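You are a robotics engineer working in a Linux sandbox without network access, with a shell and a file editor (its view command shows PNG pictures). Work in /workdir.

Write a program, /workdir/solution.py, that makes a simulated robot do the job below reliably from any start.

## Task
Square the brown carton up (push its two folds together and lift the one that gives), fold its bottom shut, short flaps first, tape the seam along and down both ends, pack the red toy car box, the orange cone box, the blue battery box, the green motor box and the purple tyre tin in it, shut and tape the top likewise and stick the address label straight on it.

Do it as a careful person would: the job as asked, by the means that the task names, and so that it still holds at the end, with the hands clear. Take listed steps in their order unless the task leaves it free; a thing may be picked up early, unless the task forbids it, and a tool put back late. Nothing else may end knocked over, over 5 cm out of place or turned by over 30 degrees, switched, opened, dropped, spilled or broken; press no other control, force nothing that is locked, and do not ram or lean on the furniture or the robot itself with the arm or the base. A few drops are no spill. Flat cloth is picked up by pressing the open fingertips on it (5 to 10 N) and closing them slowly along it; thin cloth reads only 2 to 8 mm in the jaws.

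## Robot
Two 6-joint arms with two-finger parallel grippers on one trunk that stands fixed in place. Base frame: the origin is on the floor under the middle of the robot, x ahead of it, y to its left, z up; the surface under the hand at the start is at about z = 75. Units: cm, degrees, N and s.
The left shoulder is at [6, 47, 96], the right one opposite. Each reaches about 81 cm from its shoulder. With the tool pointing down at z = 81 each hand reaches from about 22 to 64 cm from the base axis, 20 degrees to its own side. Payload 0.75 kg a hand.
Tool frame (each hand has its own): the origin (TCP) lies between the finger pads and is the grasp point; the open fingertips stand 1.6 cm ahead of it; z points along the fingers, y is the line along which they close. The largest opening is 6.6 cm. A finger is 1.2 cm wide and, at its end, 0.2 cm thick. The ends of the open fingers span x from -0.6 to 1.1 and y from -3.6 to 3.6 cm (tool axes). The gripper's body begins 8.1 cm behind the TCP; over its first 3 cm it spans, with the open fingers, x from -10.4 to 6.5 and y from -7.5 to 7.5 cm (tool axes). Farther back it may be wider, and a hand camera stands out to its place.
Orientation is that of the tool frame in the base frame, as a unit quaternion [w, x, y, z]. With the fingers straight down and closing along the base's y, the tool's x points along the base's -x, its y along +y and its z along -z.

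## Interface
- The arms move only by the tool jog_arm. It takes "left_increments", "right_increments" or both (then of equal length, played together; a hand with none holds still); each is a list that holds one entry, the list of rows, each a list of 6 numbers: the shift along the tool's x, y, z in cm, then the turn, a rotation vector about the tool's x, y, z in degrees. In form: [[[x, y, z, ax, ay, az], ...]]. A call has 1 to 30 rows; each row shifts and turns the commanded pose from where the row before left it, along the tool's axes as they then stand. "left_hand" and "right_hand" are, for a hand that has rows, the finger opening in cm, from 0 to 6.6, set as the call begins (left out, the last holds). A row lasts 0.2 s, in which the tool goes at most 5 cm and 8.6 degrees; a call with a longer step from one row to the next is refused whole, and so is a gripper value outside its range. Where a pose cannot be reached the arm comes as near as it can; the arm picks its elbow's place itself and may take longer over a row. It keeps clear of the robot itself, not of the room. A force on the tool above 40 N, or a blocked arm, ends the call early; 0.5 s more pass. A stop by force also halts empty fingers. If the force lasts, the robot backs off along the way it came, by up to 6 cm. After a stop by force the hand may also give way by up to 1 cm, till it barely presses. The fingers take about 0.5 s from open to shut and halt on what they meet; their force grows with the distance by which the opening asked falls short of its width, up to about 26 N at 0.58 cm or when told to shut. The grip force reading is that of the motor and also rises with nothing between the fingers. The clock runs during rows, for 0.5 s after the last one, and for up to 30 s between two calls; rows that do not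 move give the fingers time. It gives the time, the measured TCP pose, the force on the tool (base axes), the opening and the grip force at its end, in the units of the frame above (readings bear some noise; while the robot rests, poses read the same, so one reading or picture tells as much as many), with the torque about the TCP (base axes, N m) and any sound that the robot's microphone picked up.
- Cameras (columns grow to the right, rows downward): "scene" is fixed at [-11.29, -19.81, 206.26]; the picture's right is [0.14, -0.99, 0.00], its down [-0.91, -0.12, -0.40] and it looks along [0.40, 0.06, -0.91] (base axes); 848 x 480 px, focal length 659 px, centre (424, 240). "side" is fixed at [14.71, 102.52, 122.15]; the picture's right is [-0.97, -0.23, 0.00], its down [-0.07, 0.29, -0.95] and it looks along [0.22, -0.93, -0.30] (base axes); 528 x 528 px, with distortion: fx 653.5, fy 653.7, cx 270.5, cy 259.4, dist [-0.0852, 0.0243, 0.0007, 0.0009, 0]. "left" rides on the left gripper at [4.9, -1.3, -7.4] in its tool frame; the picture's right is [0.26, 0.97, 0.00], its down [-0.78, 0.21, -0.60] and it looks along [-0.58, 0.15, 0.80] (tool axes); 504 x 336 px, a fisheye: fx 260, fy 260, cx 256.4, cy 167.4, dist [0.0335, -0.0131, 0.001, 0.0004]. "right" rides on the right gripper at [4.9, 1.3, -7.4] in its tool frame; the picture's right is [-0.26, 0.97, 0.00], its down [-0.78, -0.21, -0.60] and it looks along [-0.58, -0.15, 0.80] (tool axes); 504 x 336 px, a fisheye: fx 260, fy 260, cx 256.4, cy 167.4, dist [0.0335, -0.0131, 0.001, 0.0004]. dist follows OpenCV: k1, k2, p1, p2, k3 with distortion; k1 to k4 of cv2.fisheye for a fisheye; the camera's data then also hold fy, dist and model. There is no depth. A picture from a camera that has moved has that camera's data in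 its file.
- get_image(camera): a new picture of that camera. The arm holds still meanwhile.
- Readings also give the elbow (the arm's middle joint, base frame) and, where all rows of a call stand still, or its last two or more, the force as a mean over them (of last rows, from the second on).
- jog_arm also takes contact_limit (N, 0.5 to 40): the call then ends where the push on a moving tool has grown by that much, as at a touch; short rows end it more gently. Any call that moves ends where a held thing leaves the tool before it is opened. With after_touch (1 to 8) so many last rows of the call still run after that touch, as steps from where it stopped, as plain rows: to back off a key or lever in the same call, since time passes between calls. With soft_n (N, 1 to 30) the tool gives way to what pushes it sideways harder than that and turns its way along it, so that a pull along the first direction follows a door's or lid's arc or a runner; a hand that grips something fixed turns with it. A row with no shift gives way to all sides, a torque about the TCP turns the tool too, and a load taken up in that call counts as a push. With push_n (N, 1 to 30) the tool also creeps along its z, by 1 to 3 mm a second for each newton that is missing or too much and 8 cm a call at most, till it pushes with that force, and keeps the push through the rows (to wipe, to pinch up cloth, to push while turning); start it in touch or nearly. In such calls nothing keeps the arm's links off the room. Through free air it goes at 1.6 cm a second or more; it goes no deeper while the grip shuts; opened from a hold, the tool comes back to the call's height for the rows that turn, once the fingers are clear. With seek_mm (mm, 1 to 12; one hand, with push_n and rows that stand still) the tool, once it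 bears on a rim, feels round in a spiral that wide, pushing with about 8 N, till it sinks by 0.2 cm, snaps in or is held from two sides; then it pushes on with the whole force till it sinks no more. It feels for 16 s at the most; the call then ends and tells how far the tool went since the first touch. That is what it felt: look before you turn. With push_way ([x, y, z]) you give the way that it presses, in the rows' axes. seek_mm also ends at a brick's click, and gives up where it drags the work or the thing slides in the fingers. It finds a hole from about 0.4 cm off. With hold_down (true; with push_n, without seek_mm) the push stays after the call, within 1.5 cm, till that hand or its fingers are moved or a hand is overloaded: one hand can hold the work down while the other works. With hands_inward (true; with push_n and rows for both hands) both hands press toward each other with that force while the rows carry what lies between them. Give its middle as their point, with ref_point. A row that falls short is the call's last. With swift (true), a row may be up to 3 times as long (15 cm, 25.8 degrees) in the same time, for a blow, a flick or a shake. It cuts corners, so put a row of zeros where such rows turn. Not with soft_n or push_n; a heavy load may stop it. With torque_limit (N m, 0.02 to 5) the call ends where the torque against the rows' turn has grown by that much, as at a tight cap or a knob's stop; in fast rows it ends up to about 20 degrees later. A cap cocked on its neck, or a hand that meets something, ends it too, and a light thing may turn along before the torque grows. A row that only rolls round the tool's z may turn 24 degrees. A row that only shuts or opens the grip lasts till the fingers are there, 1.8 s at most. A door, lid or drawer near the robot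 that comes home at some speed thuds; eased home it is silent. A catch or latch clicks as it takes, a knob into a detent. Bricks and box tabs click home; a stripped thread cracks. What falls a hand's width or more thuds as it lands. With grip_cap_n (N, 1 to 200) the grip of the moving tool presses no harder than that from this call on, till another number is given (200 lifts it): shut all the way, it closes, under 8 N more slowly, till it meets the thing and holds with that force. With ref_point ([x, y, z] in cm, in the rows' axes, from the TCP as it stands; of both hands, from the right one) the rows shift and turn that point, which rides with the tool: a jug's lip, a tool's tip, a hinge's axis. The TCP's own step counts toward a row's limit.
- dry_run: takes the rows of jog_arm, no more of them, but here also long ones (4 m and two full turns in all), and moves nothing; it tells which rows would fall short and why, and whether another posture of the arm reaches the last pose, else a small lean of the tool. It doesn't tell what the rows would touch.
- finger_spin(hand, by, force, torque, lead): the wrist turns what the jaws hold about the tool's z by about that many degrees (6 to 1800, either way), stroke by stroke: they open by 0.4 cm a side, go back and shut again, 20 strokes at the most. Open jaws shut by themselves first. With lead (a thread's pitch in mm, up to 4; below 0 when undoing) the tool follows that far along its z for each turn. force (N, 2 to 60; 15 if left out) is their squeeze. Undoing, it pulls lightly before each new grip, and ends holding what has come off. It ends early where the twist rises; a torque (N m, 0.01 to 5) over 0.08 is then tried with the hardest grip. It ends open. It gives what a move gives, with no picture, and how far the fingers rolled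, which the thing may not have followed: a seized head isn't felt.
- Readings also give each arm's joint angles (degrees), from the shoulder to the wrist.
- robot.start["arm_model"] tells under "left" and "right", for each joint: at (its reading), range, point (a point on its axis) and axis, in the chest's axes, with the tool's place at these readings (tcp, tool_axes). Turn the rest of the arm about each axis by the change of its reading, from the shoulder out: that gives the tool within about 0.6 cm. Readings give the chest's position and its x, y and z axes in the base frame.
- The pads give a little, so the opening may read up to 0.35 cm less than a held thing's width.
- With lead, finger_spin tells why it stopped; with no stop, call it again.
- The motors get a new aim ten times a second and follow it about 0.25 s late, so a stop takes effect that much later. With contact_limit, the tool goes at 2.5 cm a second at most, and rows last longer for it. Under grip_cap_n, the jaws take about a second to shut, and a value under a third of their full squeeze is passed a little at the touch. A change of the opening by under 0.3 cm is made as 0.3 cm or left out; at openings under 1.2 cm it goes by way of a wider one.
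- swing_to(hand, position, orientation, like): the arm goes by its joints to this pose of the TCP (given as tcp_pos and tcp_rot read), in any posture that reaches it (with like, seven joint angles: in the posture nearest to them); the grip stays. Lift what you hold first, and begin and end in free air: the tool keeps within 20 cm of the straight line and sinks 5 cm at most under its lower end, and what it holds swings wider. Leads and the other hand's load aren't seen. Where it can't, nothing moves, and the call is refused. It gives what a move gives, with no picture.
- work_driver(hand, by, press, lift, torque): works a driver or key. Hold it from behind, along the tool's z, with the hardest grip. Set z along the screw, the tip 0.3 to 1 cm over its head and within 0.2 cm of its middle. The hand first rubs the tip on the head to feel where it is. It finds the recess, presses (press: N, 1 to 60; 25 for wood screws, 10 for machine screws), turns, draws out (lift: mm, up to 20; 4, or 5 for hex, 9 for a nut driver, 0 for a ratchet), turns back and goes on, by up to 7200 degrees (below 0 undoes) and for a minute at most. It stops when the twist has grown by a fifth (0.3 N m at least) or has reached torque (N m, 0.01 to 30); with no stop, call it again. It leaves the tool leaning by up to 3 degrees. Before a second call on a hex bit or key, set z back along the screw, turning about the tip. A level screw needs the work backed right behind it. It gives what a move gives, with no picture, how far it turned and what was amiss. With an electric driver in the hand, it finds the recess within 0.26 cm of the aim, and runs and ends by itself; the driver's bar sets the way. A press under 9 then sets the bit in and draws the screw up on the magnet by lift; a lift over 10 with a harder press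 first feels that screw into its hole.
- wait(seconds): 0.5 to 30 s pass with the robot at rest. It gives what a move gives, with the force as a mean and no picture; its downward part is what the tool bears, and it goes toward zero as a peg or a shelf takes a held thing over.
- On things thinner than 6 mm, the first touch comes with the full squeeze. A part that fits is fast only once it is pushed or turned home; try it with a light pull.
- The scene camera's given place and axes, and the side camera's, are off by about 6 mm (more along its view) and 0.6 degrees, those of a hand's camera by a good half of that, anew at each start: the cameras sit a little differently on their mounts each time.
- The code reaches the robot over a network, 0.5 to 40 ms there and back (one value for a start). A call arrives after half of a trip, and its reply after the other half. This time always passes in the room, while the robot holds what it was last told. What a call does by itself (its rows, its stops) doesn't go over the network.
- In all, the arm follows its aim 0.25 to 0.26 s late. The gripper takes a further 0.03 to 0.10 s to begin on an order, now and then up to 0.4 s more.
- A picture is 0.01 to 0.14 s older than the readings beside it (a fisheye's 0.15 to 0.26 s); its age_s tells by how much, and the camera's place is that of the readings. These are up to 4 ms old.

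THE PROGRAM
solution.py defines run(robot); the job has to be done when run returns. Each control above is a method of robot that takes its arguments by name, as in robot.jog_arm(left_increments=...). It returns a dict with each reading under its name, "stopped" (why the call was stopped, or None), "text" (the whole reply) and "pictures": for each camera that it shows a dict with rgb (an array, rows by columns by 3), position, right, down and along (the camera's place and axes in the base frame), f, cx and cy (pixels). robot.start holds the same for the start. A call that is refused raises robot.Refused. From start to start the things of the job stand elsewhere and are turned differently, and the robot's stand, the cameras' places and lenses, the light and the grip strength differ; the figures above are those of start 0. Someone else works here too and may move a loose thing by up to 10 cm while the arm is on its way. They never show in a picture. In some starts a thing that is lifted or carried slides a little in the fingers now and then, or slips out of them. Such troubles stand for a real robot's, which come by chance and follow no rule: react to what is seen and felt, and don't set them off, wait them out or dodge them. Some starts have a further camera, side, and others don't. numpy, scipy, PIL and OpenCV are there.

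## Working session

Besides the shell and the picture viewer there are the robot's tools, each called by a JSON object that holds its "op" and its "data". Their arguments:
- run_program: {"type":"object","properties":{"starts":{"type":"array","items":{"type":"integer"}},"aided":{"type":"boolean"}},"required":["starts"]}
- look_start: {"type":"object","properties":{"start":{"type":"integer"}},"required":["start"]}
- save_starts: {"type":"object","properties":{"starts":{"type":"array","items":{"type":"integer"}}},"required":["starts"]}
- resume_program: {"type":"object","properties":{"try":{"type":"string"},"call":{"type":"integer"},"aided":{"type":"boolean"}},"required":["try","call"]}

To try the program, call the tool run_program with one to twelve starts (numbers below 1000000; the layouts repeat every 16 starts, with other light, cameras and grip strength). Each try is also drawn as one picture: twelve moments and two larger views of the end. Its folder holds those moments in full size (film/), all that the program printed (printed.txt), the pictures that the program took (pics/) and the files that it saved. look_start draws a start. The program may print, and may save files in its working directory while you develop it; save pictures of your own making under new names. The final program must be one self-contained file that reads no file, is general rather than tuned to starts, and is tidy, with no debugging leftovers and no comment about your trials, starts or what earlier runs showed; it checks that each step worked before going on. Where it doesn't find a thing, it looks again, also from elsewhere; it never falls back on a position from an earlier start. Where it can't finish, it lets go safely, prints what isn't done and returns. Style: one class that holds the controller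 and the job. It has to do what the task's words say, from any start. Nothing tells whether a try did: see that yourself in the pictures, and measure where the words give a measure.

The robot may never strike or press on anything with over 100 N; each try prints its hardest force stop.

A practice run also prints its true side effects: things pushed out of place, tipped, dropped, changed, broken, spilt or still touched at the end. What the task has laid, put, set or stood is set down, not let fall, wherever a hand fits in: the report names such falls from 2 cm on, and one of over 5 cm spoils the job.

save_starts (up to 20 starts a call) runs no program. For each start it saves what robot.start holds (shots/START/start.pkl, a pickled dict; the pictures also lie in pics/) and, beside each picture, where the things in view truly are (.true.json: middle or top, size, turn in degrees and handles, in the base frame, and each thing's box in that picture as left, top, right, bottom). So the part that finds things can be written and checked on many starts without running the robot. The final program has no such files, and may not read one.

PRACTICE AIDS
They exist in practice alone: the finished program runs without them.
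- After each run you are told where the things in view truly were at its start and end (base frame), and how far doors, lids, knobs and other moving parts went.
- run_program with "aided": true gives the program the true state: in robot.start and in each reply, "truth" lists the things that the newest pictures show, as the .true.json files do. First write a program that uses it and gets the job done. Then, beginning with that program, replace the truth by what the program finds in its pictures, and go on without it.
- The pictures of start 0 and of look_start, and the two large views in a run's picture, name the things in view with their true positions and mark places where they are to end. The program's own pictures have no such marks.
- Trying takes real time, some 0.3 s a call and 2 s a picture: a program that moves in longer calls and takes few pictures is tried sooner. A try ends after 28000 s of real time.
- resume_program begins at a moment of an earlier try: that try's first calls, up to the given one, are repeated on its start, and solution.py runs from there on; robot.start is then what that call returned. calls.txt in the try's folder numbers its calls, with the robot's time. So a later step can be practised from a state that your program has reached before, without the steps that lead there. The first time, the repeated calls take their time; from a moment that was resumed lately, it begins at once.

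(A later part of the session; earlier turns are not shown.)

```bash
cd /workdir; cat s/l; for s in 1 3 4; do echo "--- $s"; s/l 102_start$s 30 175 170; done
```

```text
#!/bin/bash
# l RUN FROM TO [WIDTH]: log lines, short
sed -n "${2:-1},${3:-999}p" /workdir/runs/$1*/log.txt | sed -E 's/ (bb|fb|lb|rb|lt|rt|bt|ft)=90//g; s/ [lr]w=(8[7-9]|9[0-2])//g; s/  +/ /g; s/\[ /[/g; s/ \]/]/g; s/-0\. /0 /g; s/ t90//; s/, /,/g; s/ l\[[-0. 123]*\]//; s/ r\[[-0. 123]*\]//; s/stopped in row//' | cut -c1-${4:-170}
--- 1
 #123 left 85 l[-0.2 -0.3 1.4] C[47.0,-4.4,87.6] -166.0 bt=6 fb=73 lb=89 rb=-3 
 #132 found carton [48.5 -12. 13.4] 3.2 C[47.1,-4.2,87.6] -166.0 bt=2 fb=37 ft=1 rb=-1
 #132 square [48.4 -12. 13.6 86.9] 1638.5947 0.9825918 
 #134 confirm 0.16 1.498169 
 #136 right 85 r[0 0 -0.6] C[47.1,-4.2,87.6] -166.0 bb=86 fb=37 lb=89 rb=-1 
 #144 found carton [48.7 -11.8 12.8] 0.4 C[47.0,-4.2,87.6] -166.0 bb=42 bt=2 fb=37
 #144 square [48.4 -11.9 13.5 85.9] 1541.6307 0.9839698 
== 3 folding its bottom shut #144 t=278
 #146 confirm 0.1 0.4981842 r[-0.1 0.1 0.9] 
 #147 closed l[-0.4 -0.3 4.] r[0.9 -1.2 0.2] C[46.6,-5.8,87.6] -159.0 bb=80 bt=6 fb=56 lb=89 
 #150 held l[-0.6 0.2 0.9] r[0. -0.1 -0.7] C[45.9,-5.4,87.6] -157.0 bb=85 fb=79 lb=89 rb=2 
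 #155 found tape gun [57.3 -39.9 -7.] 0.0 
 #161 lifted 2.22 l[-0.5 0.2 0.8] r[0. -0.4 -0.3] C[45.9,-5.5,87.6] -157.0 bb=83 fb=80 lb=89 rb=2 roller[12.4 -39.2 -10.] lean [47.1 -16.3] swing 38.2 off[-0.6 0.4 0.3]
 #165 found carton [48.5 -12.8 21.7] 0.9 C[45.9,-5.5,87.6] -157.0 bb=83 fb=80 lb=89 rb=2
 #176 wall 0.79 0.77 l[-0.5 0.2 0.7] r[-0.6 0.1 -0.6] C[45.9,-5.5,87.6] -157.0 bb=81 fb=80 lb=89 rb=2 roller[-12.4 -1.1 -4.1] lean [53.8 -1.2] swing 33.4 off[-1.2 -1.7 -1
 #178 rolled 0.91 l[-0.5 0.2 0.7] r[-0.8 0.2 -0.8] C[45.9,-5.5,87.6] -157.0 bb=81 fb=80 lb=89 rb=2 roller[-12.5 -1.3 -5.4] lean [52.3 -1.9] swing 32.3 off[-1.2 -2.9 -1.8]
 #180 rolled 0.78 l[-0.5 0.2 0.7] r[-0.8 0.1 -0.7] C[45.9,-5.5,87.6] -157.0 bb=81 fb=80 lb=89 rb=2 roller[-12.3 -1.6 -7.9] lean [52.9 -2.8] swing 31.5 off[-1.3 -2.7 -2.1]
 #182 rolled 0.77 l[-0.5 0.2 0.7] r[-0.6 0.1 -0.9] C[45.9,-5.5,87.6] -157.0 bb=81 fb=80 lb=89 rb=2 roller[-12.5 -2.2 -0.3] lean [51.4 -4.5] swing 30.0 off[-1.5 -3.2 -2.5]
 #188 found carton [48.5 -12.9 22.3] 0.1 C[45.9,-5.5,87.6] -157.0 bb=81 fb=80 lb=89 rb=2
While taping its bottom: the right hand cannot reach [59. -31. 117.]
 #197 laid l[0.5 1. -1.] C[37.3,-2.5,87.6] -167.0 bb=49 roller[4.2 -38.9 -14.5] lean [58.8 -31.2] swing 0.0 off[-19.3 -2.7 -2.2]
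 #209 fallen [57.8 -40.4 -8.9 1.2 -1.8] [57.7 -40.5 -8.9 -0.2 -0.3] G[54.0,-40.7,77.9] -8.0 t0 h[[44.5,-41.1,77.9]] 
 #216 found carton [38.4 -10.1 12.] 10.5 C[37.3,-2.5,87.6] -167.0 fb=47 ft=3 lb=89
 #216 square [38.6 -10. 11.4 86.5] 1115.6378 0.98727196 l[0.4 -0.3 0.9] 
 #217 tape -0.59 0.17 l[0.4 -0.3 0.9] 
 #222 tape -0.03 -0.01 
 #225 tape -0.02 0.01 
 #228 confirm 8.74 192.51941 
While taping its bottom: the carton has been moved
 #245 fallen [57.8 -40.2 -9.2 2. -1.3] [57.7 -40.4 -8.5 0 0.1] G[54.0,-40.7,77.9] -8.0 t0 h[[44.5,-41.1,77.9]] r[0.3 0. 0.4] 
 #252 found carton [42.6 -17.8 49.9] 0.2 C[36.9,-12.5,87.6] -128.0 fb=47 lb=89
 #252 square [42.6 -17.8 50.7 88.] 1233.6367 0.98744917 l[0.4 -0.1 0.1] 
 #253 tape -0.3 0.04 l[0.4 -0.1 0.1] 
 #258 tape 0.05 0.16 
 #262 tape -0.0 0.0 
While taping its bottom: the right hand cannot reach [54. -20. 100.]
 #278 fallen [57.9 -40.3 -9.2 1.5 -1.5] [57.7 -40.5 -8.5 -0.1 -0.] G[54.0,-40.7,77.9] -8.0 t0 h[[44.5,-41.1,77.9]] r[0 -0.1 0.4] 
 #285 found carton [42.6 -17.8 50.1] 0.1 C[36.9,-12.5,87.6] -128.0 fb=47 lb=89
 #285 square [42.6 -17.8 50.8 87.9] 1237.8984 0.98816603 
 #286 tape -0.28 0.03 
 #291 tape 0.02 0.12 
 #295 tape -0.0 0.01 
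While taping its bottom: the right hand cannot reach [54. -20. 100.]
 #311 fallen [57.8 -40. -11.2 5.8 -4.2] [57.7 -40.5 -8.8 -0.1 0.6] G[54.0,-40.7,77.9] -8.0 t0 h[[44.5,-41.1,77.9]] 
 #318 found carton [42.6 -17.7 50.] 0.1 C[36.9,-12.5,87.6] -128.0 fb=47 lb=89
 #318 square [42.6 -17.8 50.6 88.2] 1216.5176 0.98643947 l[0.1 -0.4 0.5] 
 #319 tape -0.29 0.01 l[0.1 -0.4 0.5] 
 #324 tape 0.05 0.15 r[-0.2 0. 0.7] 
 #328 tape 0.0 0.02 
While taping its bottom: the right hand cannot reach [54. -20. 100.]
FAIL taping its bottom 328
--- 3
 #124 left 85 l[-0.4 0 -1.] C[50.4,-17.3,87.6] 164.0 bb=1 fb=-3 ft=-1 lb=70 rb=-2 rw=86 
 #133 found carton [40.1 -31.6 56.4] 19.6 C[37.4,-23.9,96.4] -160.0 t133 fb=-3 lb=69 lw=86 rb=-1 rw=86
 #133 square [41. -30.2 54.6 75.8] 1211.6865 0.9042176 
While folding its bottom shut: the right hand cannot reach [47. -34. 105.]
 #147 found carton [35.8 -25.4 22.5] 7.0 C[32.8,-18.4,87.6] -156.0 fb=-3 lb=69 lw=86
 #147 square [36. -25.4 23.2 87.] 1534.2435 0.96813667 l[0.2 -0.3 0.6] 
 #149 confirm 0.2 0.68692017 l[0.3 -0.4 0.7] 
 STOP 151  24 (right hand): the force on the tool passed
While folding its bottom shut: an arm was stopped on its way ( 24 (right hand): the force on the tool passed its limit at 47 N (the readings are from after the stop); the
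 #165 found carton [34.6 -21.6 12.5] 4.1 C[32.8,-14.5,87.6] -158.0 bb=18 fb=-16 ft=7 lb=59 lw=79
 #165 square [34.6 -22.3 19.7 78.6] 1467.725 0.9700179 l[-0.2 -0.4 0.2] r[-0.2 0.4 -0.2] 
 #167 confirm 1.63 11.858093 l[-0.1 -0.5 0.3] r[0.2 -0.3 0.4] 
 #169 right 85 l[0. -0.5 0.3] r[-0.2 -0.2 -0.7] C[31.0,-5.4,87.6] -166.0 bb=18 bt=-7 fb=-16 lb=59 lw=78 rb=-1 rw=78 
 #177 found carton [31.2 -12.6 15.] 10.3 C[31.0,-5.4,87.6] -166.0 fb=-16 ft=7 lb=59 lt=-1 lw=78 rb=-1
 #177 square [31.7 -12.6 16.8 79.6] 1420.8357 0.9948567 
== 3 folding its bottom shut #177 t=342
 #179 confirm 0.49 2.50885 
 #180 closed l[-0.4 -0.4 4.5] r[1.2 -1.6 -1.2] C[28.6,-2.8,87.3] -150.0 t89 bb=-2 bt=-6 fb=12 lb=58 lw=94 rb=-2 rw=94 
 STOP 182  5 (left hand): the force on the tool passed i
While taping its bottom: an arm was stopped on its way ( 5 (left hand): the force on the tool passed its limit at 42 N (the readings are from after the stop); the command
 #195 found carton [31.9 -11.5 51.] 1.1 C[28.0,-8.1,80.7] -130.0 t30 bt=-6 fb=-3 lb=57 lw=85 rw=85
 #195 square [31.3 -11.5 49.4 96.4] 1251.5043 0.9296668 l[-0.2 0. -0.5] 
 #197 confirm 4.38 75.746414 l[0.1 0.1 0.5] 
While taping its bottom: the carton has been moved
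 #211 found carton [32.7 -12.3 54.3] 2.7 C[28.1,-8.1,80.7] -130.0 t30 bb=3 bt=-6 fb=-3 lb=57 lw=85
 #211 square [31.9 -11.9 48.1 95.7] 1222.0012 0.934869 
 #213 confirm 3.92 68.269104 
While taping its bottom: the carton has been moved
 #227 found carton [32.8 -12.4 55.2] 2.9 C[28.2,-8.1,80.6] -130.0 t30 bb=3 bt=-6 fb=-3 lb=57 lw=85
 #227 square [32.5 -12.3 53.2 93.1] 1209.4912 0.93937826 
 #229 confirm 3.25 44.65149 l[-0.1 0.1 0.4] 
While taping its bottom: the carton has been moved
 #243 found carton [32.8 -12.2 53.1] 3.0 C[28.3,-8.1,80.6] -130.0 t29 bb=3 bt=-6 fb=-3 lb=57 lw=85
 #243 square [32.4 -12. 53.1 92.5] 1216.7036 0.9379236 l[-0.4 -0.6 0.3] r[-0.3 -0.2 -0.4] 
 #245 confirm 3.62 45.88147 l[0.3 -0.1 0.5] r[0.2 0 0.6] 
While taping its bottom: the carton has been moved
FAIL taping its bottom 245
--- 4
While folding its bottom shut: the left flap is jammed
 #136 found carton [48.8 -14.2 -2.9] 3.6 C[49.3,-6.4,87.6] 177.0 bb=-1 fb=8
 #136 square [48.8 -14.2 -2.9 90.] 1840.7148 0.97389084 l[0.1 -0.2 0.6] 
 #138 confirm 0.24 1.7941895 l[0.2 -0.2 0.7] r[0.1 -0.2 0.4] 
 #140 taken 0.23 l[0.3 -0.2 0.8] C[49.3,-6.4,87.7] 177.0 fb=8 lb=71 rb=1 
 #142 carried 0.23 l[0.4 -0.2 0.7] C[41.9,-4.5,87.7] 174.0 fb=8 lb=71 rb=1 
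 #151 guises [40.9 -12.2 -6. 1797.1] [40.9 -12.2 -6. 1797.1] 
 #151 found carton [40.9 -12.2 -6.1] 0.0 C[41.9,-4.5,87.6] 174.0 fb=8 rb=1
 #151 square [41. -12.2 -5.9 89.6] 1797.4105 0.9681115 
 #154 confirm 0.2 1.1119385 l[0.2 -0.2 0.4] r[-0.2 -0.3 0.4] 
 #155 pinned r[0.1 -0.2 -0.6] C[42.0,-4.8,87.6] 175.0 fb=7 lb=109 rb=1 
 #157 near l[-0.4 0.2 -1.5] r[0 -0.4 -1.3] C[46.6,-5.5,87.6] 175.0 fb=7 lb=94 rb=1 
 #159 short flaps l[-0.3 0.3 -1.5] r[0.1 0.3 0.7] C[46.5,-5.1,87.7] 175.0 fb=7 lb=93 rb=1 
 #161 found carton [45.2 -13. -5.4] 4.3 C[46.5,-5.1,87.7] 175.0 fb=7 lb=93 rb=1
 #162 far down r[0. 0.2 0.9] C[49.9,-6.2,87.7] 178.0 fb=7 lb=87 
 #164 wedge C[49.3,-6.2,88.1] 178.0 fb=7 lb=87 
 #166 wedged r[0.1 0.4 2.2] C[49.9,-6.2,87.7] 178.0 fb=7 lb=87 rb=-9 
 #170 left 40 l[0.4 0.3 -0.6] r[0 0.4 2.1] C[49.9,-6.4,87.6] 178.0 bt=1 fb=43 lb=88 rb=-10 
 #173 left 85 r[0.1 0.2 -0.4] C[47.7,-5.4,87.6] -170.0 fb=86 rb=-2 
 #182 found carton [48.6 -13. 9.] 3.3 C[47.7,-5.3,87.6] -170.0 bt=2 fb=44
 #182 square [48.5 -13. 9.7 88.6] 1849.6283 0.9698985 
 #184 confirm 0.09 1.0107117 
 #186 right 85 r[-0.1 0. -0.5] C[47.7,-5.2,87.6] -170.0 bb=86 fb=43 lb=89 rb=-1 
 #194 found carton [48.5 -12.9 9.6] 0.1 C[47.7,-5.2,87.6] -170.0 bb=42 bt=2 fb=43
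 #194 square [48.5 -12.9 10.4 87.4] 1724.4443 0.966998 
== 3 folding its bottom shut #194 t=373
 #196 confirm 0.15 1.4744873 
 #197 closed l[-0.2 -0.2 2.7] r[0.4 -0.8 0.3] C[46.9,-6.9,87.6] -162.0 bb=80 fb=70 lb=89 rb=1 
 #200 held C[46.9,-6.8,87.6] -162.0 bb=86 fb=78 lb=89 rb=2 
 #205 found tape gun [50.5 -40.6 23.9] 0.0 
 #211 lifted 2.22 C[46.9,-6.9,87.6] -162.0 bb=84 fb=79 lb=89 rb=2 roller[10.6 -30.6 -9.9] lean [49.5 9.9] swing 38.5 off[-0.2 -0.3 0.1]
 #215 found carton [48.8 -14.1 17.7] 1.2 C[46.9,-6.9,87.6] -162.0 bb=84 fb=79 lb=89 rb=2
 #223 wall -0.5 0.66 l[0.6 0.6 1.1] r[-0.7 0.2 -0.5] C[46.8,-6.6,87.6] -160.0 bb=81 fb=80 lb=89 rb=8 roller[-12.5 5.7 -1.5] lean [56.6 19.8] swing 54.3 off[2.9 1.1 4.]
 #225 rolled 1.28 l[0.6 0.6 1.1] r[-1.5 0.5 -1.1] C[46.8,-6.6,87.6] -160.0 bb=81 fb=80 lb=89 rb=8 roller[-12.5 6.1 -2.] lean [57.2 20.5] swing 54.2 off[2.9 1.1 3.9]
 #227 rolled 1.2 l[0.6 0.6 1.1] C[46.8,-6.6,87.6] -160.0 bb=81 fb=80 lb=89 rb=8 roller[-12.4 6.1 -5.] lean [57.2 20.4] swing 54.4 off[3. 0.9 4.]
 #229 rolled 0.99 l[0.6 0.6 1.1] C[46.8,-6.6,87.6] -160.0 bb=81 fb=80 lb=89 rb=8 roller[-12.1 5.7 2.8] lean [57.9 19.5] swing 53.4 off[2.7 1. 3.8]
 #235 found carton [49.4 -13.6 21.1] 0.8 C[46.8,-6.6,87.7] -159.0 bb=82 fb=81 lb=89 rb=9
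While taping its bottom: the right hand cannot reach [60. -32. 117.]
 #244 laid l[0.6 0.8 -0.7] r[-0.8 -0.1 -0.2] C[42.4,-6.0,87.6] -154.0 bb=50 bt=1 roller[1.2 -31.1 -14.6] lean [88.2 1.8] swing -1.4 off[-19. -3. -2.8]
 #256 fallen [50.1 -40.7 22.7 0. 0.2] [50. -40.8 22.6 0.1 -0.1] G[47.1,-43.4,77.9] 24.0 t0 h[[39.2,-48.7,77.9]] 
 #262 found carton [45.4 -13.2 25.2] 4.1 C[42.4,-6.0,87.6] -154.0 bb=50 fb=46 lb=89
 #262 square [45.4 -13.2 26.5 86.] 1349.1576 0.98043793 l[0.5 -0.4 0.8] 
 #263 tape -0.15 0.01 l[0.5 -0.4 0.8] 
 #268 tape 0.02 0.02 l[-0.4 -0.2 -0.1] r[0. 0 0.5] 
 #272 tape -0.01 0.01 
 #274 confirm 0.31 3.5325165 l[-0.2 -0.1 0.4] r[0.1 -0.2 0.5] 
 #275 closed l[-0.6 -0.5 2.6] r[0.6 -0.8 -0.3] C[41.8,-7.8,87.6] -145.0 bb=87 bt=4 fb=70 lb=89 rb=2 
 #278 held C[41.8,-7.9,87.6] -145.0 bb=87 fb=78 lb=89 rb=3 
 #283 found tape gun [50. -40.8 23.2] 0.0 
 #289 lifted 2.15 l[-0.4 -0.2 1.3] r[-0.2 0 -0.6] C[41.8,-7.9,87.6] -145.0 bb=85 fb=79 lb=89 rb=4 roller[4.6 -33.6 -9.4] lean [52.9 -3.6] swing 36.5 off[-0.7 -0.4 -0.6]
 #293 found carton [45.8 -14.3 34.7] 1.2 C[41.8,-7.9,87.6] -145.0 bb=85 fb=79 lb=89 rb=4
 #305 wall 1.16 0.73 l[0.4 0.4 1.1] r[-0.7 0. -0.5] C[41.9,-8.1,87.6] -145.0 bb=81 fb=80 lb=89 rb=10 roller[-12.2 -0.7 -4.1] lean [53.1 0.3] swing 34.8 off[-0.9 -1.8 -1.2
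 #307 rolled 0.81 l[0.5 0.4 1.] r[-0.8 0.1 -0.7] C[41.9,-8.1,87.6] -145.0 bb=81 fb=80 lb=89 rb=10 roller[-12.2 -0.9 -5.1] lean [51.8 -0.1] swing 34.1 off[-0.8 -2.9 -1.6]
 #309 rolled 0.74 l[0.5 0.4 1.] r[-0.9 0.2 -0.7] C[41.9,-8.1,87.6] -145.0 bb=81 fb=80 lb=89 rb=10 roller[-12.2 -0.9 -7.9] lean [51.8 -0.1] swing 33.9 off[-0.8 -2.9 -1.7]
 #311 rolled 0.67 l[0.5 0.4 1.1] r[-0.8 0.2 -0.8] C[41.9,-8.1,87.6] -145.0 bb=81 fb=80 lb=89 rb=10 roller[-12.2 -1.2 -0.1] lean [51.9 -1.] swing 32.9 off[-1. -3. -2.]
 #317 found carton [46. -14.3 36.1] 0.3 C[41.9,-8.1,87.6] -144.0 bb=81 fb=80 lb=89 rb=10
While taping its bottom: the right hand cannot reach [61. -29. 117.]
 #325 laid l[0. 0. -0.6] C[34.4,-4.2,87.6] -128.0 bb=51 roller[-2.9 -32.4 -14.6] lean [76.5 -13.5] swing 0.8 off[-19.2 -3. -2.1]
 #337 fallen [51.1 -40.7 22.5 0 0.3] [51. -40.9 22.1 0 0.2] G[48.1,-43.4,77.9] 23.0 t0 h[[40.1,-48.6,77.9]] r[0.1 -0.2 0.4] 
 #344 found carton [39.8 -9.5 51.6] 7.9 C[34.4,-4.2,87.6] -128.0 fb=44 ft=5 lb=89
 #344 square [40. -9.4 52. 86.] 1241.9586 0.9851973 l[0.6 -0.4 0.6] 
 #345 tape -0.14 0.01 l[0.6 -0.4 0.6] 
 #350 tape -0.14 0.01 r[-0.1 0.1 0.4] 
 #354 tape 0.0 0.01 
While taping its bottom: the right hand cannot reach [52. -12. 100.]
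 #370 fallen [51.1 -40.6 22.6 -0.1 1.] [51. -40.8 22.1 0. 0.6] G[48.1,-43.4,77.9] 23.0 t0 h[[40.1,-48.6,77.9]] 
 #377 found carton [40. -9.6 50.1] 0.2 C[34.4,-4.2,87.6] -128.0 fb=44 lb=89
 #377 square [40. -9.6 51.9 85.3] 1361.6147 0.971761 l[0.4 0.3 0.3] 
 #378 tape -0.13 0.01 l[0.4 0.3 0.3] 
 #383 tape -0.05 -0.01 l[-0.2 0.2 -0.5] r[-0.1 -0.1 0.5] 
 #387 tape 0.0 0.01 l[-0.2 0.2 -0.4] 
While taping its bottom: the right hand cannot reach [52. -12. 100.]
 #403 fallen [51.1 -40.7 22.4 0 0.3] [51. -40.8 22.1 0 0.3] G[48.1,-43.4,77.9] 23.0 t0 h[[40.1,-48.6,77.9]] 
 #410 found carton [40.1 -9.5 49.9] 0.2 C[34.4,-4.2,87.6] -128.0 fb=44 lb=89
 #410 square [40. -9.5 51.9 85.4] 1357.4495 0.9669948 
 #411 tape -0.17 0.01 
 #416 tape -0.09 -0.0 l[0.1 0.4 -0.1] r[0 -0.2 0.5] 
 #420 tape -0.0 0.01 l[0.1 0.5 -0.1] 
While taping its bottom: the right hand cannot reach [52. -12. 100.]
FAIL taping its bottom 420
```

```bash
cd /workdir; diff p_095/20_move.py p/20_move.py; diff p_095/35_flaps.py p/35_flaps.py; for s in 0 1 2 3 5 6 7; do echo "--- $s"; s/l 102_start$s 1 45 130 | grep -E "pinned|near|far down|wedged|left 85|carried" | head -6; done
```

```text
18c18
<         self.attitude = self.upper = self.lower = self.former = None
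---
>         self.attitude = self.upper = self.lower = self.former = self.no_amber = None
54,55c54,60
<         """For each pose the joints' ways and the command that gets the hand there."""
<         steps, before, way = [], inverse(hand, self.aim[hand]), self.way[hand]
---
>         """For each pose the ways in which the joints then strive, and the command that gets the hand there."""
>         def joints(pose, force):
>             q, forces = inverse(hand, pose) - self.offset[hand], [*self.weight[hand], (self.contact[hand], force)]
>             return q, forces, q + lead(hand, q, 0, forces)
> 
>         steps, way = [], self.way[hand]
>         before = joints(self.aim[hand], blend(self.aim[hand], self.aim[hand], 0)[2])[2]
57,62c62,65
<             q = inverse(hand, pose)
<             require(leeway(hand, pose, self.offset[hand]) >= 1 and np.abs(q - before).max() <= 90,
<                     f'the {hand} hand cannot reach {np.round(pose[0])}')
<             way, before = np.clip(way + (q - before) / 0.1, -1, 1), q
<             q = q - self.offset[hand]
<             forces = [*self.weight[hand], (self.contact[hand], pose[2])]
---
>             require(leeway(hand, pose, self.offset[hand]) >= 1, f'the {hand} hand cannot reach {np.round(pose[0])}')
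>             q, forces, urge = joints(pose, pose[2])
>             require(np.abs(urge - before).max() <= 90, f'the {hand} wrist would have to flip at {np.round(pose[0])}')
>             way, before = np.clip(way + (urge - before) / 0.1, -1, 1), urge
108c108
<         self.move(left=[self.holding(-3, -2.4, 0, 8), self.holding(-3, -2.4, 0, 19)], step=0.5)
---
>         self.move(left=[self.holding(-3, -2.4, 0, 8), self.holding(-3, -2.4, 0, 21)], step=0.5)
--- 0
 #99 carried 0.25 l[0.2 -0.3 0.8] C[43.1,-8.7,87.7] 175.0 t89 bb=-1 fb=-3 lb=47 lw=84 rw=84 
 #112 pinned r[0.5 -0.2 0.1] C[43.3,-8.2,87.6] 171.0 bb=-1 fb=-1 lb=96 
 #114 near l[-0.1 -0.2 0.5] r[0.3 -0.3 -0.5] C[43.3,-8.3,87.6] 170.0 bb=-3 fb=-1 lb=105 rb=97 
 #119 far down l[0. -0.1 0.5] C[43.3,-8.5,87.6] 169.0 bb=-1 fb=-1 lb=106 rb=97 
 #123 wedged r[0.6 -0.2 0.7] C[43.3,-8.5,87.7] 169.0 bb=-1 fb=-1 lb=106 rb=93 
 #130 left 85 l[-0.2 0.1 -0.9] C[43.3,-8.3,87.6] 169.0 bb=-1 fb=89 
--- 1
 #93 carried 0.22 l[0.3 0 0.8] C[42.8,-4.3,87.8] 175.0 fb=-3 lb=45 lw=84 rw=84 
 #105 pinned r[0.1 0. -0.6] C[42.7,-3.7,87.6] 171.0 fb=-1 lb=112 
 #107 near l[-0.3 0.4 -1.3] r[0 -0.3 -1.4] C[46.6,-4.9,87.6] 176.0 fb=-1 lb=97 rb=2 
 #112 far down l[-0.2 0.5 -1.1] r[0. 0.2 0.9] C[50.2,-6.0,87.7] 178.0 bt=2 fb=-1 lb=89 rb=2 
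 #116 wedged r[0.1 0.4 2.2] C[50.2,-6.0,87.7] 178.0 bt=2 fb=-1 lb=89 rb=-6 
 #123 left 85 l[-0.2 -0.3 1.4] C[47.0,-4.4,87.6] -166.0 bt=6 fb=73 lb=89 rb=-3 
--- 2
 #94 carried 0.24 C[40.4,-4.4,87.8] 175.0 fb=-3 lb=38 lw=82 rw=82 
 #106 pinned l[0.2 0.2 -0.9] r[0.4 -0.2 0.3] C[40.6,-3.4,87.6] 168.0 fb=-1 lb=98 lt=1 
 #108 near l[-0.3 -0.5 2.] r[0.4 -0.3 0.1] C[40.6,-3.3,87.6] 168.0 fb=-1 lb=100 lt=1 rb=71 
 #113 far down l[-0.2 -0.3 1.7] r[0.4 -0.4 -0.1] C[40.5,-3.7,87.6] 165.0 fb=-1 lb=106 rb=75 
 #117 wedged l[0. -0.1 0.7] r[0.3 -0.4 -0.2] C[40.0,-3.7,87.6] 163.0 fb=-1 lb=119 rb=84 
 #124 left 85 l[-0.5 0. -0.9] C[40.0,-3.7,87.6] 163.0 bb=-2 fb=89 
--- 3
 #94 carried 0.24 l[0.2 -0.1 0.5] C[42.0,-4.9,87.7] 175.0 fb=-2 lb=48 lw=85 rw=85 
 #106 pinned C[42.0,-4.5,87.6] 172.0 fb=-1 lb=104 
 #108 near r[0.1 -0.4 -0.9] C[45.7,-5.4,87.6] 174.0 fb=-1 lb=102 rb=1 
 #113 far down C[47.9,-7.0,87.6] 177.0 fb=-1 lb=71 
 #117 wedged r[-0.3 -0.1 -0.7] C[51.0,-12.8,87.6] 152.0 fb=-1 lb=70 rb=-2 
 #124 left 85 l[-0.4 0 -1.] C[50.4,-17.3,87.6] 164.0 bb=1 fb=-3 ft=-1 lb=70 rb=-2 rw=86 
--- 5
 #93 carried 0.26 l[0.4 0 0.9] C[42.6,-4.3,87.8] 175.0 fb=-4 lb=39 lw=82 rw=82 
 #105 pinned C[42.4,-4.3,87.6] 175.0 fb=-10 lb=59 lw=82 rw=82 
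 #107 near l[-0.3 0.1 0.5] r[0.6 -0.2 0.1] C[42.9,-3.2,87.6] 168.0 fb=-1 lb=96 rb=93 
 #112 far down l[-0.2 0.2 0.5] r[0.1 -0.3 -0.4] C[42.8,-3.7,87.6] 166.0 fb=-1 lb=106 rb=93 
 #116 wedged C[42.6,-3.6,87.6] 165.0 fb=-1 lb=112 rb=97 
 #123 left 85 l[-0.2 0 -0.5] C[42.7,-3.8,87.6] 165.0 fb=85 rb=89 
--- 6
 #93 carried 0.26 l[0.2 -0.2 0.6] C[42.9,-4.4,87.8] 175.0 fb=-3 lb=40 lw=83 rw=83 
 #105 pinned C[43.4,-3.4,87.6] 168.0 fb=-1 lb=97 
 #107 near l[-0.3 -0.1 0.7] C[43.4,-3.4,87.6] 168.0 fb=-1 lb=98 rb=94 
 #112 far down l[-0.3 0 0.6] C[43.4,-3.6,87.6] 167.0 fb=-1 lb=110 rb=94 
 #116 wedged C[43.7,-3.6,87.6] 167.0 fb=-1 lb=118 rb=89 
 #123 left 85 l[-0.2 0.1 -0.6] C[43.8,-3.6,87.6] 167.0 bb=-2 fb=86 rb=89 
--- 7
 #93 carried 0.26 l[0. 0.3 0.7] C[42.7,-4.0,87.7] 175.0 t89 fb=-3 lb=40 lw=82 rw=82 
 #105 pinned l[-0.3 -0.4 0.2] r[0.2 -0.3 -0.6] C[42.8,-3.4,87.6] 169.0 fb=-1 lb=108 
 #107 near l[-0.3 0.4 -1.4] r[0. -0.6 -1.5] C[46.7,-4.8,87.6] 175.0 bb=-1 fb=-1 lb=89 rb=2 
 #112 far down l[-0.3 0.5 -1.4] r[0 0.2 0.8] C[50.4,-5.8,87.8] 178.0 bb=-1 bt=1 fb=-1 lb=86 
 #116 wedged l[0.2 0.1 -0.4] r[0. 0.4 2.] C[50.5,-5.7,87.7] 178.0 bb=-1 bt=1 fb=-1 lb=73 rb=-10 
 #123 left 85 l[0.3 -0.2 5.5] C[50.3,-10.3,87.6] 172.0 t91 bb=-12 fb=29 ft=-5 lb=76 rb=-10 rt=-3 rw=95 
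```

```bash
cd /workdir; for r in runs/095_start*; do echo "--- $r"; s/l $(basename $r) 1 45 130 | grep -E "pinned|near|wedged|carried" | head -4; done
```

```text
--- runs/095_start0
 #98 carried 0.25 r[0.1 0.3 0.4] C[43.0,-8.4,87.6] 175.0 fb=-3 lb=47 lw=84 rw=84 
 #110 pinned C[43.1,-7.8,87.6] 172.0 bb=-1 fb=-1 lb=100 
 #112 near l[-0.2 -0.2 0.6] r[0. -0.1 -0.7] C[43.2,-7.7,87.6] 171.0 bb=-2 fb=-1 lb=108 rb=96 
 #121 wedged C[42.9,-8.0,87.6] 169.0 bb=-2 fb=-1 lb=112 rb=99 
--- runs/095_start8
 #94 carried 0.25 l[0.3 0.1 0.5] C[40.2,-4.4,87.9] 175.0 fb=-4 lb=40 lw=82 rw=82 
 #107 pinned C[40.4,-3.4,87.6] 168.0 fb=-1 lb=97 
 #109 near l[-0.2 -0.2 0.7] C[40.5,-3.3,87.6] 168.0 fb=-1 lb=98 rb=88 
 #118 wedged C[40.1,-3.5,87.6] 165.0 fb=-1 lb=112 rb=93 
```

```bash
cd /workdir; for r in runs/08[0-9]_start* runs/09[0-4]_start*; do [ -f $r/log.txt ] && s/l $(basename $r) 1 60 130 | grep -E " pinned| near " | head -2 | sed -E 's/#[0-9]+ //; s/ (bb|fb|lt|bt|ft)=-?[0-9]+//g' | tr '\n' '|' | sed "s/^/$(basename $r)/" | grep . ; done | cut -c1-190 | tail -30
```

```text
087_start1 pinned l[-0.3 -0.4 -0.1] r[0. 0.3 0.7] C[42.0,-4.0,87.6] 170.0 lb=88 | near l[-0.2 0.2 -0.4] r[0 0.2 0.4] C[42.1,-4.0,87.6] 169.0 lb=97 rb=109 |
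087_start2 pinned r[0 0.4 0.1] C[39.4,-4.5,87.6] 171.0 lb=98 | near C[39.4,-4.4,87.6] 171.0 lb=100 rb=86 |
087_start3 pinned C[40.9,-4.8,87.6] 172.0 lb=98 | near C[40.9,-4.8,87.6] 172.0 lb=99 rb=104 |
087_start4 pinned C[42.1,-4.9,87.6] 173.0 lb=98 | near C[42.7,-4.6,87.6] 171.0 lb=99 rb=108 |
087_start5 pinned C[41.7,-4.9,87.7] 174.0 lb=98 | near C[42.4,-4.7,87.6] 171.0 lb=99 rb=107 |
087_start6 pinned C[42.4,-4.9,87.6] 171.0 lb=98 | near l[-0.2 -0.2 0.8] C[42.4,-4.9,87.6] 171.0 lb=98 |
087_start7 pinned r[0.1 0.2 0.4] C[42.1,-4.0,87.6] 170.0 | near C[42.1,-4.0,87.6] 170.0 lb=96 rb=103 |
089_start0 pinned r[0.5 0.1 1.2] C[42.1,-9.0,87.6] 174.0 lb=61 lw=85 rw=85 | near r[0.4 0.1 0.6] C[42.6,-8.5,87.6] 170.0 lb=86 rb=105 |
089_start1 pinned C[41.8,-4.4,87.6] 172.0 lb=95 | near C[41.9,-4.3,87.6] 172.0 lb=96 rb=110 |
089_start2 pinned C[39.6,-4.7,87.7] 173.0 lb=97 | near l[-0.1 -0.4 0.7] C[40.3,-4.6,87.6] 170.0 lb=98 rb=94 |
089_start3 pinned C[41.1,-4.8,87.6] 172.0 lb=98 | near C[41.1,-4.8,87.6] 172.0 lb=99 rb=106 |
089_start4 pinned C[42.2,-5.4,87.6] 173.0 lb=97 | near C[42.8,-5.1,87.6] 171.0 lb=98 rb=108 |
089_start5 pinned C[41.6,-4.1,87.6] 172.0 lb=96 | near C[41.6,-4.0,87.6] 172.0 lb=97 rb=106 |
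089_start6 pinned C[42.9,-5.0,87.6] 170.0 lb=97 | near C[42.9,-5.0,87.6] 170.0 lb=98 rb=104 |
089_start7 pinned r[0.4 0.2 1.3] C[41.5,-4.5,87.6] 174.0 lb=61 lw=85 rb=1 rw=85 | near l[-0.3 0. -0.4] r[0.2 0.1 0.5] C[42.3,-3.9,87.6] 169.0 lb=86 rb=106 |
```

```bash
cd /workdir; diff p_089/35_flaps.py p/35_flaps.py | cut -c1-200; diff p_089/20_move.py p_095/20_move.py | cut -c1-160 | head -60; diff p_089/00_geo.py p/00_geo.py | cut -c1-160
```

```text
6c6
<         pose = self.finger((-11.3 + radius * sin(angle) - out * cos(angle), np.interp(angle, (40, 90), (-0.5, 1)),
---
>         pose = self.finger((-11.3 + radius * sin(angle) - out * cos(angle), np.interp(angle, (80, 102), (-1, 1)),
14c14
<         pose = self.finger((11.3 - radius * sin(angle) + (0.3 + off) * cos(angle), np.interp(angle, (40, 90), (-1.5, -3.2)),
---
>         pose = self.finger((11.3 - radius * sin(angle) + (0.3 + off) * cos(angle), -1,
30,38c30,40
<     def fold_shut(self):
<         """Folds the upper end's short flaps in and holds them down till a long flap is over them; creases both long flaps."""
<         def crease(hand, first, last):
<             self.move(**{hand: [self.on_long_flap(hand, angle, np.interp(angle, (35, 60, 85), (8.5, 6, 5.5)))
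<                                 for angle in range(first, last + 1, 5)]}, step=0.7)
< 
<         def let_go(hand):
<             self.move(**{hand: [self.on_long_flap(hand, angle, np.interp(angle, (45, 80), (0, 4))) for angle in range(80, 34, -5)]
<                          + [self.on_long_flap(hand, 20, up=3), shifted(self.on_long_flap(hand, 0, up=6), 4 * SIDE[hand] * Y)]}, step=1.5)
---
>     def crease(self, hand, first, last):
>         """Folds the hand's long flap on between these angles."""
>         self.move(**{hand: [self.on_long_flap(hand, angle, np.interp(angle, (35, 60, 85), (8.5, 6, 5.5)))
>                             for angle in range(first, last + 1, 5)]}, step=0.7)
>         self.say(f'{hand} {last}')
>         require(self.lag(hand)[2] < (0.75 if last < 60 else 1.5), f'the {hand} flap is jammed')
> 
>     def let_go(self, hand):
>         """Lets the hand's long flap come up gently, and leaves it."""
>         self.move(**{hand: [self.on_long_flap(hand, angle, np.interp(angle, (45, 80), (0, 4))) for angle in range(80, 34, -5)]
>                      + [self.on_long_flap(hand, 20, up=3), shifted(self.on_long_flap(hand, 0, up=6), 4 * SIDE[hand] * Y)]}, step=1.5)
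40c42,43
<         self.find_carton()
---
>     def fold_short_flaps(self):
>         """Folds both short flaps in, and leaves the right hand's open fingers holding them down."""
42c45
<         far = [self.on_far_flap(angle) for angle in range(-15, 106, 8)]
---
>         far = [self.on_far_flap(angle) for angle in range(-15, 90, 8)]
53c56
<             self.move(left=near, right=far[:-2], step=1)
---
>             self.move(left=near, right=far, step=1)
54a58,60
>         self.note(UPRIGHT, (90, 90, 0, 0), self.lower)
>         self.find('carton', [self.look('scene')], 3, 10)
>         self.note(UPRIGHT, (55, 55, 0, 0), self.lower)
59,60c65
<         self.move(left=[self.on_near_flap(90, 1.5), self.on_near_flap(30, 5), self.on_near_flap(20, 9)],
<                   step=1.5)
---
>         self.move(left=[self.on_near_flap(90, 1.5), self.on_near_flap(30, 5), self.on_near_flap(20, 9)], step=1.5)
62,72c67,80
<         self.travel(left=self.on_long_flap('left', 0, up=3))
<         self.move(left=self.on_long_flap('left', 0), step=1)
<         crease('left', 0, 40)
<         self.say('left 40')
<         self.move(right=[self.wedging(0, -2), self.wedging(0, 11), shifted(self.wedging(0, 15), -7 * Y)], step=2)
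<         self.say('out')
<         crease('left', 45, 85)
<         self.say('left 85')
<         let_go('left')
<         self.note(UPRIGHT, (90, 90, 42, 0), self.lower)
<         self.find_carton()
---
> 
>     def fold_shut(self):
>         """Folds the upper end's short flaps in and the left flap over them, which keeps them down; then the right flap."""
>         if not self.upper[2]:
>             self.bring(self.bench())
>             self.fold_short_flaps()
>             self.travel(left=self.on_long_flap('left', 0, up=3))
>             self.move(left=self.on_long_flap('left', 0), step=1)
>             self.crease('left', 0, 40)
>             self.move(right=[self.wedging(0, -2), self.wedging(0, 11), shifted(self.wedging(0, 15), -7 * Y)], step=2)
>             self.crease('left', 45, 85)
>             self.note(UPRIGHT, (90, 90, 42, 0), self.lower)
>             self.let_go('left')
>             self.find_carton()
73a82
>         self.confirm('carton')
75,81c84,87
<         crease('right', 0, 40)
<         self.say('right 40')
<         crease('right', 45, 85)
<         self.say('right 85')
<         let_go('right')
<         self.note(UPRIGHT, (90, 90, 40, 40), self.lower)
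< 
---
>         self.crease('right', 0, 85)
>         self.note(UPRIGHT, AJAR, self.lower)
>         self.let_go('right')
>         self.find_carton()
96d101
<         self.find_carton()
103c108
<         self.move(left=[self.holding(-3, -2.4, 0, 8), self.holding(-3, -2.4, 0, 19)], step=0.5)
---
>         self.move(left=[self.holding(-3, -2.4, 0, 8), self.holding(-3, -2.4, 0, 21)], step=0.5)
17c17,18
<         self.looks, self.gun_home = dict(LOOKS), None
---
>         self.looks, self.gun_home, self.gun_astray = dict(LOOKS), None, False
>         self.attitude = self.upper = self.lower = self.former = None
40,41c41,43
<         """How far the hand is from where it was sent."""
<         return self.pose(hand)[0] - self.aim[hand][0]
---
>         """How far the point with which the hand bears on things is from where it was sent."""
>         (point, axes), aim = self.pose(hand), self.aim[hand]
>         return point - aim[0] + (axes - aim[1]) @ self.contact[hand]
56,57c58,59
<             if leeway(hand, pose, self.offset[hand]) < 1 or np.abs(q - before).max() > 90:
<                 raise RuntimeError(f'the {hand} hand cannot reach {np.round(pose[0])}')
---
>             require(leeway(hand, pose, self.offset[hand]) >= 1 and np.abs(q - before).max() <= 90,
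>                     f'the {hand} hand cannot reach {np.round(pose[0])}')
111,112c113
<         if not self.go(left, right, **options):
<             raise RuntimeError('an arm was stopped on its way')
---
>         require(self.go(left, right, **options), f'an arm was stopped on its way ({self.last["stopped"]})')
119c120
<         for depth in np.arange(0.6, most, 0.5):
---
>         for depth in np.arange(0.6, most, 0.4):
121,124c122,125
<             if -self.lag(hand) @ way > firm:
<                 return (self.pose(hand)[0] - pose[0]) @ way
<         if needed:
<             raise RuntimeError(f'the {hand} hand feels nothing at {np.round(pose[0])}')
---
>             behind, force = -self.lag(hand) @ way, -way @ self.last[hand + '_force']
>             if behind > firm or behind > 0.15 and force > 20:
>                 return depth - behind
>         require(not needed, f'the {hand} hand feels nothing at {np.round(pose[0])}')
148,149c149
<         if leeway(hand, goal) < 0:
<             raise RuntimeError(f'the {hand} hand cannot reach {np.round(goal[0])}')
---
>         require(leeway(hand, goal) >= 0, f'the {hand} hand cannot reach {np.round(goal[0])}')
206d205
< 
214a214
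> 
14a15,19
> def require(condition, complaint):
>     if not condition:
>         raise RuntimeError(complaint)
> 
> 
49a55,58
> def wrapped(angle):
>     return (angle + 180) % 360 - 180
> 
> 
166,170d174
< 
< 
< def aloft(roll):
<     """A pose in which the right hand is high enough to turn the tape gun round."""
<     return forward('right', vec(10, -5, 75, 0, 110, roll))
```

```bash
cd /workdir; for s in 0 2 5 6; do echo "--- $s"; s/l 102_start$s 1 400 200 | grep -E "^ #[0-9]+ (held|lifted|wall|rolled|felt|top|tape|laid)|While|==" | sed -E 's/C\[[^]]*\] -?[0-9.]+//; s/ l\[[^]]*\]//; s/ r\[[^]]*\]//; s/ lb=[0-9]+//; s/ rb=[0-9]+//' | sed -n '/== 3/,$p' | head -22 | cut -c1-130; done
```

```text
--- 0
== 3 folding its bottom shut #151 t=294
 #158 held  fb=88 
 #169 lifted 2.23  fb=88 roller[26.1 -37.7 -9.4] lean [52.3 0.9] swing 37.9 off[-0.8 -0.1 -0.1]
 #184 wall 0.77 0.58  fb=88 roller[-12.1 -1.1 -3.6] lean [53.2 -1.1] swing 33.2 off[-1.3 -1.4 -1.3]
 #186 rolled 0.79  fb=88 roller[-12.1 -1.6 -4.9] lean [51.6 -2.5] swing 31.9 off[-1.4 -2.9 -1.9]
 #188 rolled 0.73  fb=88 roller[-12. -1.8 -7.6] lean [51.6 -3.1] swing 31.2 off[-1.4 -3. -2.2]
 #190 rolled 0.35  fb=88 roller[-12.2 -2.3 -0.1] lean [50.3 -4.3] swing 30.8 off[-1.5 -3.4 -2.3]
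 #202 felt -0.37  roller[4.4 -0.9 2.] lean [4.6 0.7] swing 34.4 off[-0.6 -1.5 -1.5]
 #205 top 3.3  roller[7.8 -1.7 1.9] lean [-4.1 -2.1] swing 32.5 off[-0.2 -3.2 -2.4]
 #211 top -0.9  roller[-12.6 -1.6 0.8] lean [6.4 -1.7] swing 35.2 off[-0.5 -0.2 -1.3]
 #223 wall -0.55 -0.09  roller[13.4 -0.8 -1.9] lean [0.4 0.3] swing 35.5 off[-0.6 0.4 -1.]
 #225 rolled -1.11  roller[13.4 -1. -2.5] lean [2.8 0.7] swing 35.4 off[-0.7 4.3 -0.9]
 #227 rolled -0.8  roller[13.4 -1.3 -5.5] lean [2.9 0.1] swing 34.8 off[-0.8 4.7 -1.1]
 #229 rolled -0.95  roller[13.4 -1.3 -0.8] lean [2.9 0.1] swing 35.2 off[-0.8 4.7 -0.9]
 #237 laid  roller[24. -37.8 -14.5] lean [87.9 2.] swing 0.3 off[-20.1 -3. -2.4]
 #247 tape -0.01 0.72 
 #251 tape -0.0 0.38 
 #254 tape -0.0 0.01 
 #260 held  
 #271 lifted 2.23  roller[26.8 -37.9 -9.5] lean [51.6 0.4] swing 38.6 off[-0.6 -0.1 0.2]
 #286 wall 0.66 0.54  roller[-12.2 -1. -3.5] lean [53.2 -1.1] swing 33.4 off[-1.2 -1.3 -1.2]
 #288 rolled 1.03  roller[-12.3 -2.6 -5.9] lean [49.6 -6.3] swing 28.0 off[-1.4 -4.2 -3.2]
--- 2
== 3 folding its bottom shut #147 t=282
 #154 held  fb=88 
 #165 lifted 2.21  fb=88 roller[29.9 -21.7 -9.9] lean [46. 18.2] swing 38.3 off[-0.5 0.2 0.2]
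 #179 wall 0.36 0.43  fb=88 roller[-12.8 -0.9 -3.6] lean [54.6 0.5] swing 35.3 off[-0.8 -1.4 -1.]
 #181 rolled 0.88  fb=88 roller[-12.8 -1.5 -4.4] lean [53.2 -1.] swing 33.6 off[-0.9 -2.6 -1.8]
 #183 rolled 0.89  fb=88 roller[-12.8 -1.5 -7.3] lean [52.9 -1.2] swing 33.3 off[-0.9 -2.8 -1.8]
 #185 rolled 0.48  fb=88 roller[-12.8 -1.6 0.2] lean [52.4 -1.3] swing 33.8 off[-0.9 -2.8 -1.7]
 #196 felt -0.68  roller[4.6 -0.1 2.] lean [5.9 2.7] swing 36.4 off[-0.1 -1.3 -0.7]
 #199 top 6.4  roller[9.5 -0.9 1.9] lean [2.5 -0.9] swing 33.3 off[-0.4 -1.7 -1.5]
 #205 top -1.5  roller[-13.3 -2. 0.9] lean [5.5 -2.1] swing 35.1 off[-0.4 -1. -1.3]
 #216 wall -0.94 -0.01  roller[12.6 -0.3 -2.3] lean [-1.9 0.6] swing 35.8 off[-0.1 -0.8 -0.6]
 #218 rolled -1.04  roller[12.8 0.1 -2.8] lean [0.6 2.8] swing 37.3 off[-0.3 3.3 0.1]
 #220 rolled -0.72  roller[12.9 -0.2 -5.8] lean [1.3 2.4] swing 37.0 off[-0.3 3.8 0.1]
 #222 rolled -0.82  roller[12.8 -0.4 -1.5] lean [0.4 1.4] swing 36.8 off[-0.4 3.8 -0.]
 #230 laid  roller[28.3 -22.9 -14.5] lean [66.6 23.4] swing -0.6 off[-19.8 -2.9 -2.5]
 #240 tape 0.51 0.79 
 #244 tape -0.01 0.55 
 #247 tape -0.02 0.0 
 #259 lifted 2.21  roller[31. -21.7 -9.6] lean [47.1 17.9] swing 37.8 off[-0.5 0.2 -0.1]
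 #274 wall 0.67 0.5  roller[-12.9 -1.4 -4.] lean [52.4 -1.1] swing 33.6 off[-1. -2. -1.7]
 #276 rolled 1.11  roller[-13. -2.9 -6.1] lean [49.2 -5.2] swing 28.1 off[-1.3 -4.6 -3.8]
 #278 rolled 1.06  roller[-13.1 -3.3 -9.1] lean [48.4 -6.4] swing 27.1 off[-1.2 -4.9 -4.2]
--- 5
== 3 folding its bottom shut #146 t=280
 #153 held  fb=88 
 #164 lifted 2.24  fb=88 roller[34.9 -32.2 -9.9] lean [49.3 11.5] swing 38.3 off[-0.3 0.2 0.1]
 #180 wall 1.08 0.56  fb=88 roller[-12.4 -1.4 -4.] lean [53.6 -1.6] swing 32.8 off[-1.1 -1.9 -1.7]
 #182 rolled 0.92  fb=88 roller[-12.6 -2.1 -5.] lean [51.6 -3.6] swing 30.7 off[-1.1 -3.4 -2.5]
 #184 rolled 0.82  fb=88 roller[-12.6 -2.3 -7.8] lean [51.6 -4.2] swing 30.0 off[-1.2 -3.4 -2.7]
 #186 rolled 0.47  fb=88 roller[-12.7 -2.3 -0.1] lean [51.3 -4.9] swing 29.8 off[-1.2 -3.5 -2.8]
 #195 felt -1.68  fb=88 roller[4.5 -0.2 3.1] lean [7. 2.9] swing 37.3 off[1. -1. -1.]
 #198 top 0.4  roller[10.3 -0.8 1.9] lean [4.1 -0.3] swing 35.4 off[0.8 -1.1 -1.6]
 #204 top -0.7  ft=2 roller[-13.4 -1.4 1.4] lean [5.9 -0.7] swing 36.7 off[0.7 -0.9 -1.3]
 #215 wall -0.83 -0.04  roller[13. -0.2 -1.2] lean [-1. 1.5] swing 36.7 off[0.8 -0.3 -1.]
 #217 rolled -0.99  roller[13.2 0 -1.7] lean [1.8 3.] swing 37.5 off[0.6 3.7 -0.5]
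 #219 rolled -0.59  roller[13. -0.6 -4.8] lean [1.5 1.7] swing 36.7 off[0.4 4.1 -0.8]
 #221 rolled -0.78  roller[12.9 -0.2 0.2] lean [1.1 2.8] swing 37.8 off[0.7 4. -0.6]
 #229 laid  roller[32.8 -33.2 -14.6] lean [75. 15.] swing -0.5 off[-19.7 -2.8 -2.6]
 #239 tape -0.01 0.01 
 #243 tape -0.01 0.72 
 #246 tape -0.0 0.0 
 #253 held  
 #264 lifted 2.24  roller[35.8 -32.7 -9.6] lean [49.5 11.] swing 38.3 off[-0.1 0.1 0.]
 #281 wall 1.48 0.62  roller[-12.4 -1.5 -4.] lean [52.3 -2.6] swing 31.9 off[-1. -2.3 -2.]
 #283 rolled 0.95  roller[-12.6 -3. -6.5] lean [48. -7.3] swing 26.4 off[-0.9 -5.3 -4.2]
--- 6
== 3 folding its bottom shut #145 t=280
 #152 held  fb=87 
 #163 lifted 2.22  fb=87 roller[27.7 -35.3 -9.] lean [53.2 3.4] swing 36.9 off[-0.6 -0.2 -0.6]
 #179 wall 1.19 0.42  fb=87 roller[-12.6 -0.6 -4.1] lean [52.4 0.9] swing 35.2 off[-0.6 -2.3 -1.3]
 #181 rolled 0.81  fb=87 roller[-12.7 -2. -5.] lean [51.1 -2.7] swing 31.2 off[-1. -3.6 -2.8]
 #183 rolled 0.82  fb=87 roller[-12.7 -2.5 -7.8] lean [50.8 -4.6] swing 29.4 off[-1.3 -3.6 -3.3]
 #185 rolled 0.37  fb=87 roller[-12.7 -2.4 -0.1] lean [50.8 -4.1] swing 30.0 off[-1.2 -3.7 -3.1]
 #194 felt -1.73  fb=87 roller[3.7 -2. 3.2] lean [3.9 -0.7] swing 33.5 off[0.2 -2. -2.7]
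 #197 top -1.2  fb=87 roller[9.5 -2.2 1.9] lean [1.3 -2.7] swing 33.3 off[0.2 -1.9 -2.7]
 #203 top -2.0  fb=85 roller[-14.7 -2.5 2.] lean [1.3 -3.3] swing 33.8 off[0.3 -2.1 -2.7]
 #212 wall -1.67 -0.18  fb=83 roller[14.2 -1.7 -1.5] lean [-0.3 -1.8] swing 33.6 off[-0.2 0.1 -2.2]
 #214 rolled -1.01  fb=83 roller[14.3 -2.4 -2.] lean [2.4 -2.6] swing 32.2 off[-0.7 4.3 -2.5]
 #216 rolled -0.67  fb=83 roller[14.1 -2.9 -5.4] lean [1.5 -4.1] swing 30.9 off[-0.9 4.6 -2.9]
 #218 rolled -0.75  fb=83 roller[14.1 -2.6 0.1] lean [1.9 -3.3] swing 31.2 off[-0.9 4.7 -2.8]
 #226 laid  bb=53 fb=51 roller[26. -35.3 -14.5] lean [84.9 5.] swing 0.8 off[-20.1 -3. -2.3]
 #236 tape -0.03 -0.01 
 #240 tape -0.84 -0.2 
 #243 tape -0.01 -0.0 
While taping its bottom: an arm was stopped on its way ( 16 (left hand): the force on the tool passed its limit at 40 N (the readi
 #268 tape -0.09 0.05 
 #272 tape -0.01 -0.0 
 #275 tape -0.05 0.02 
```

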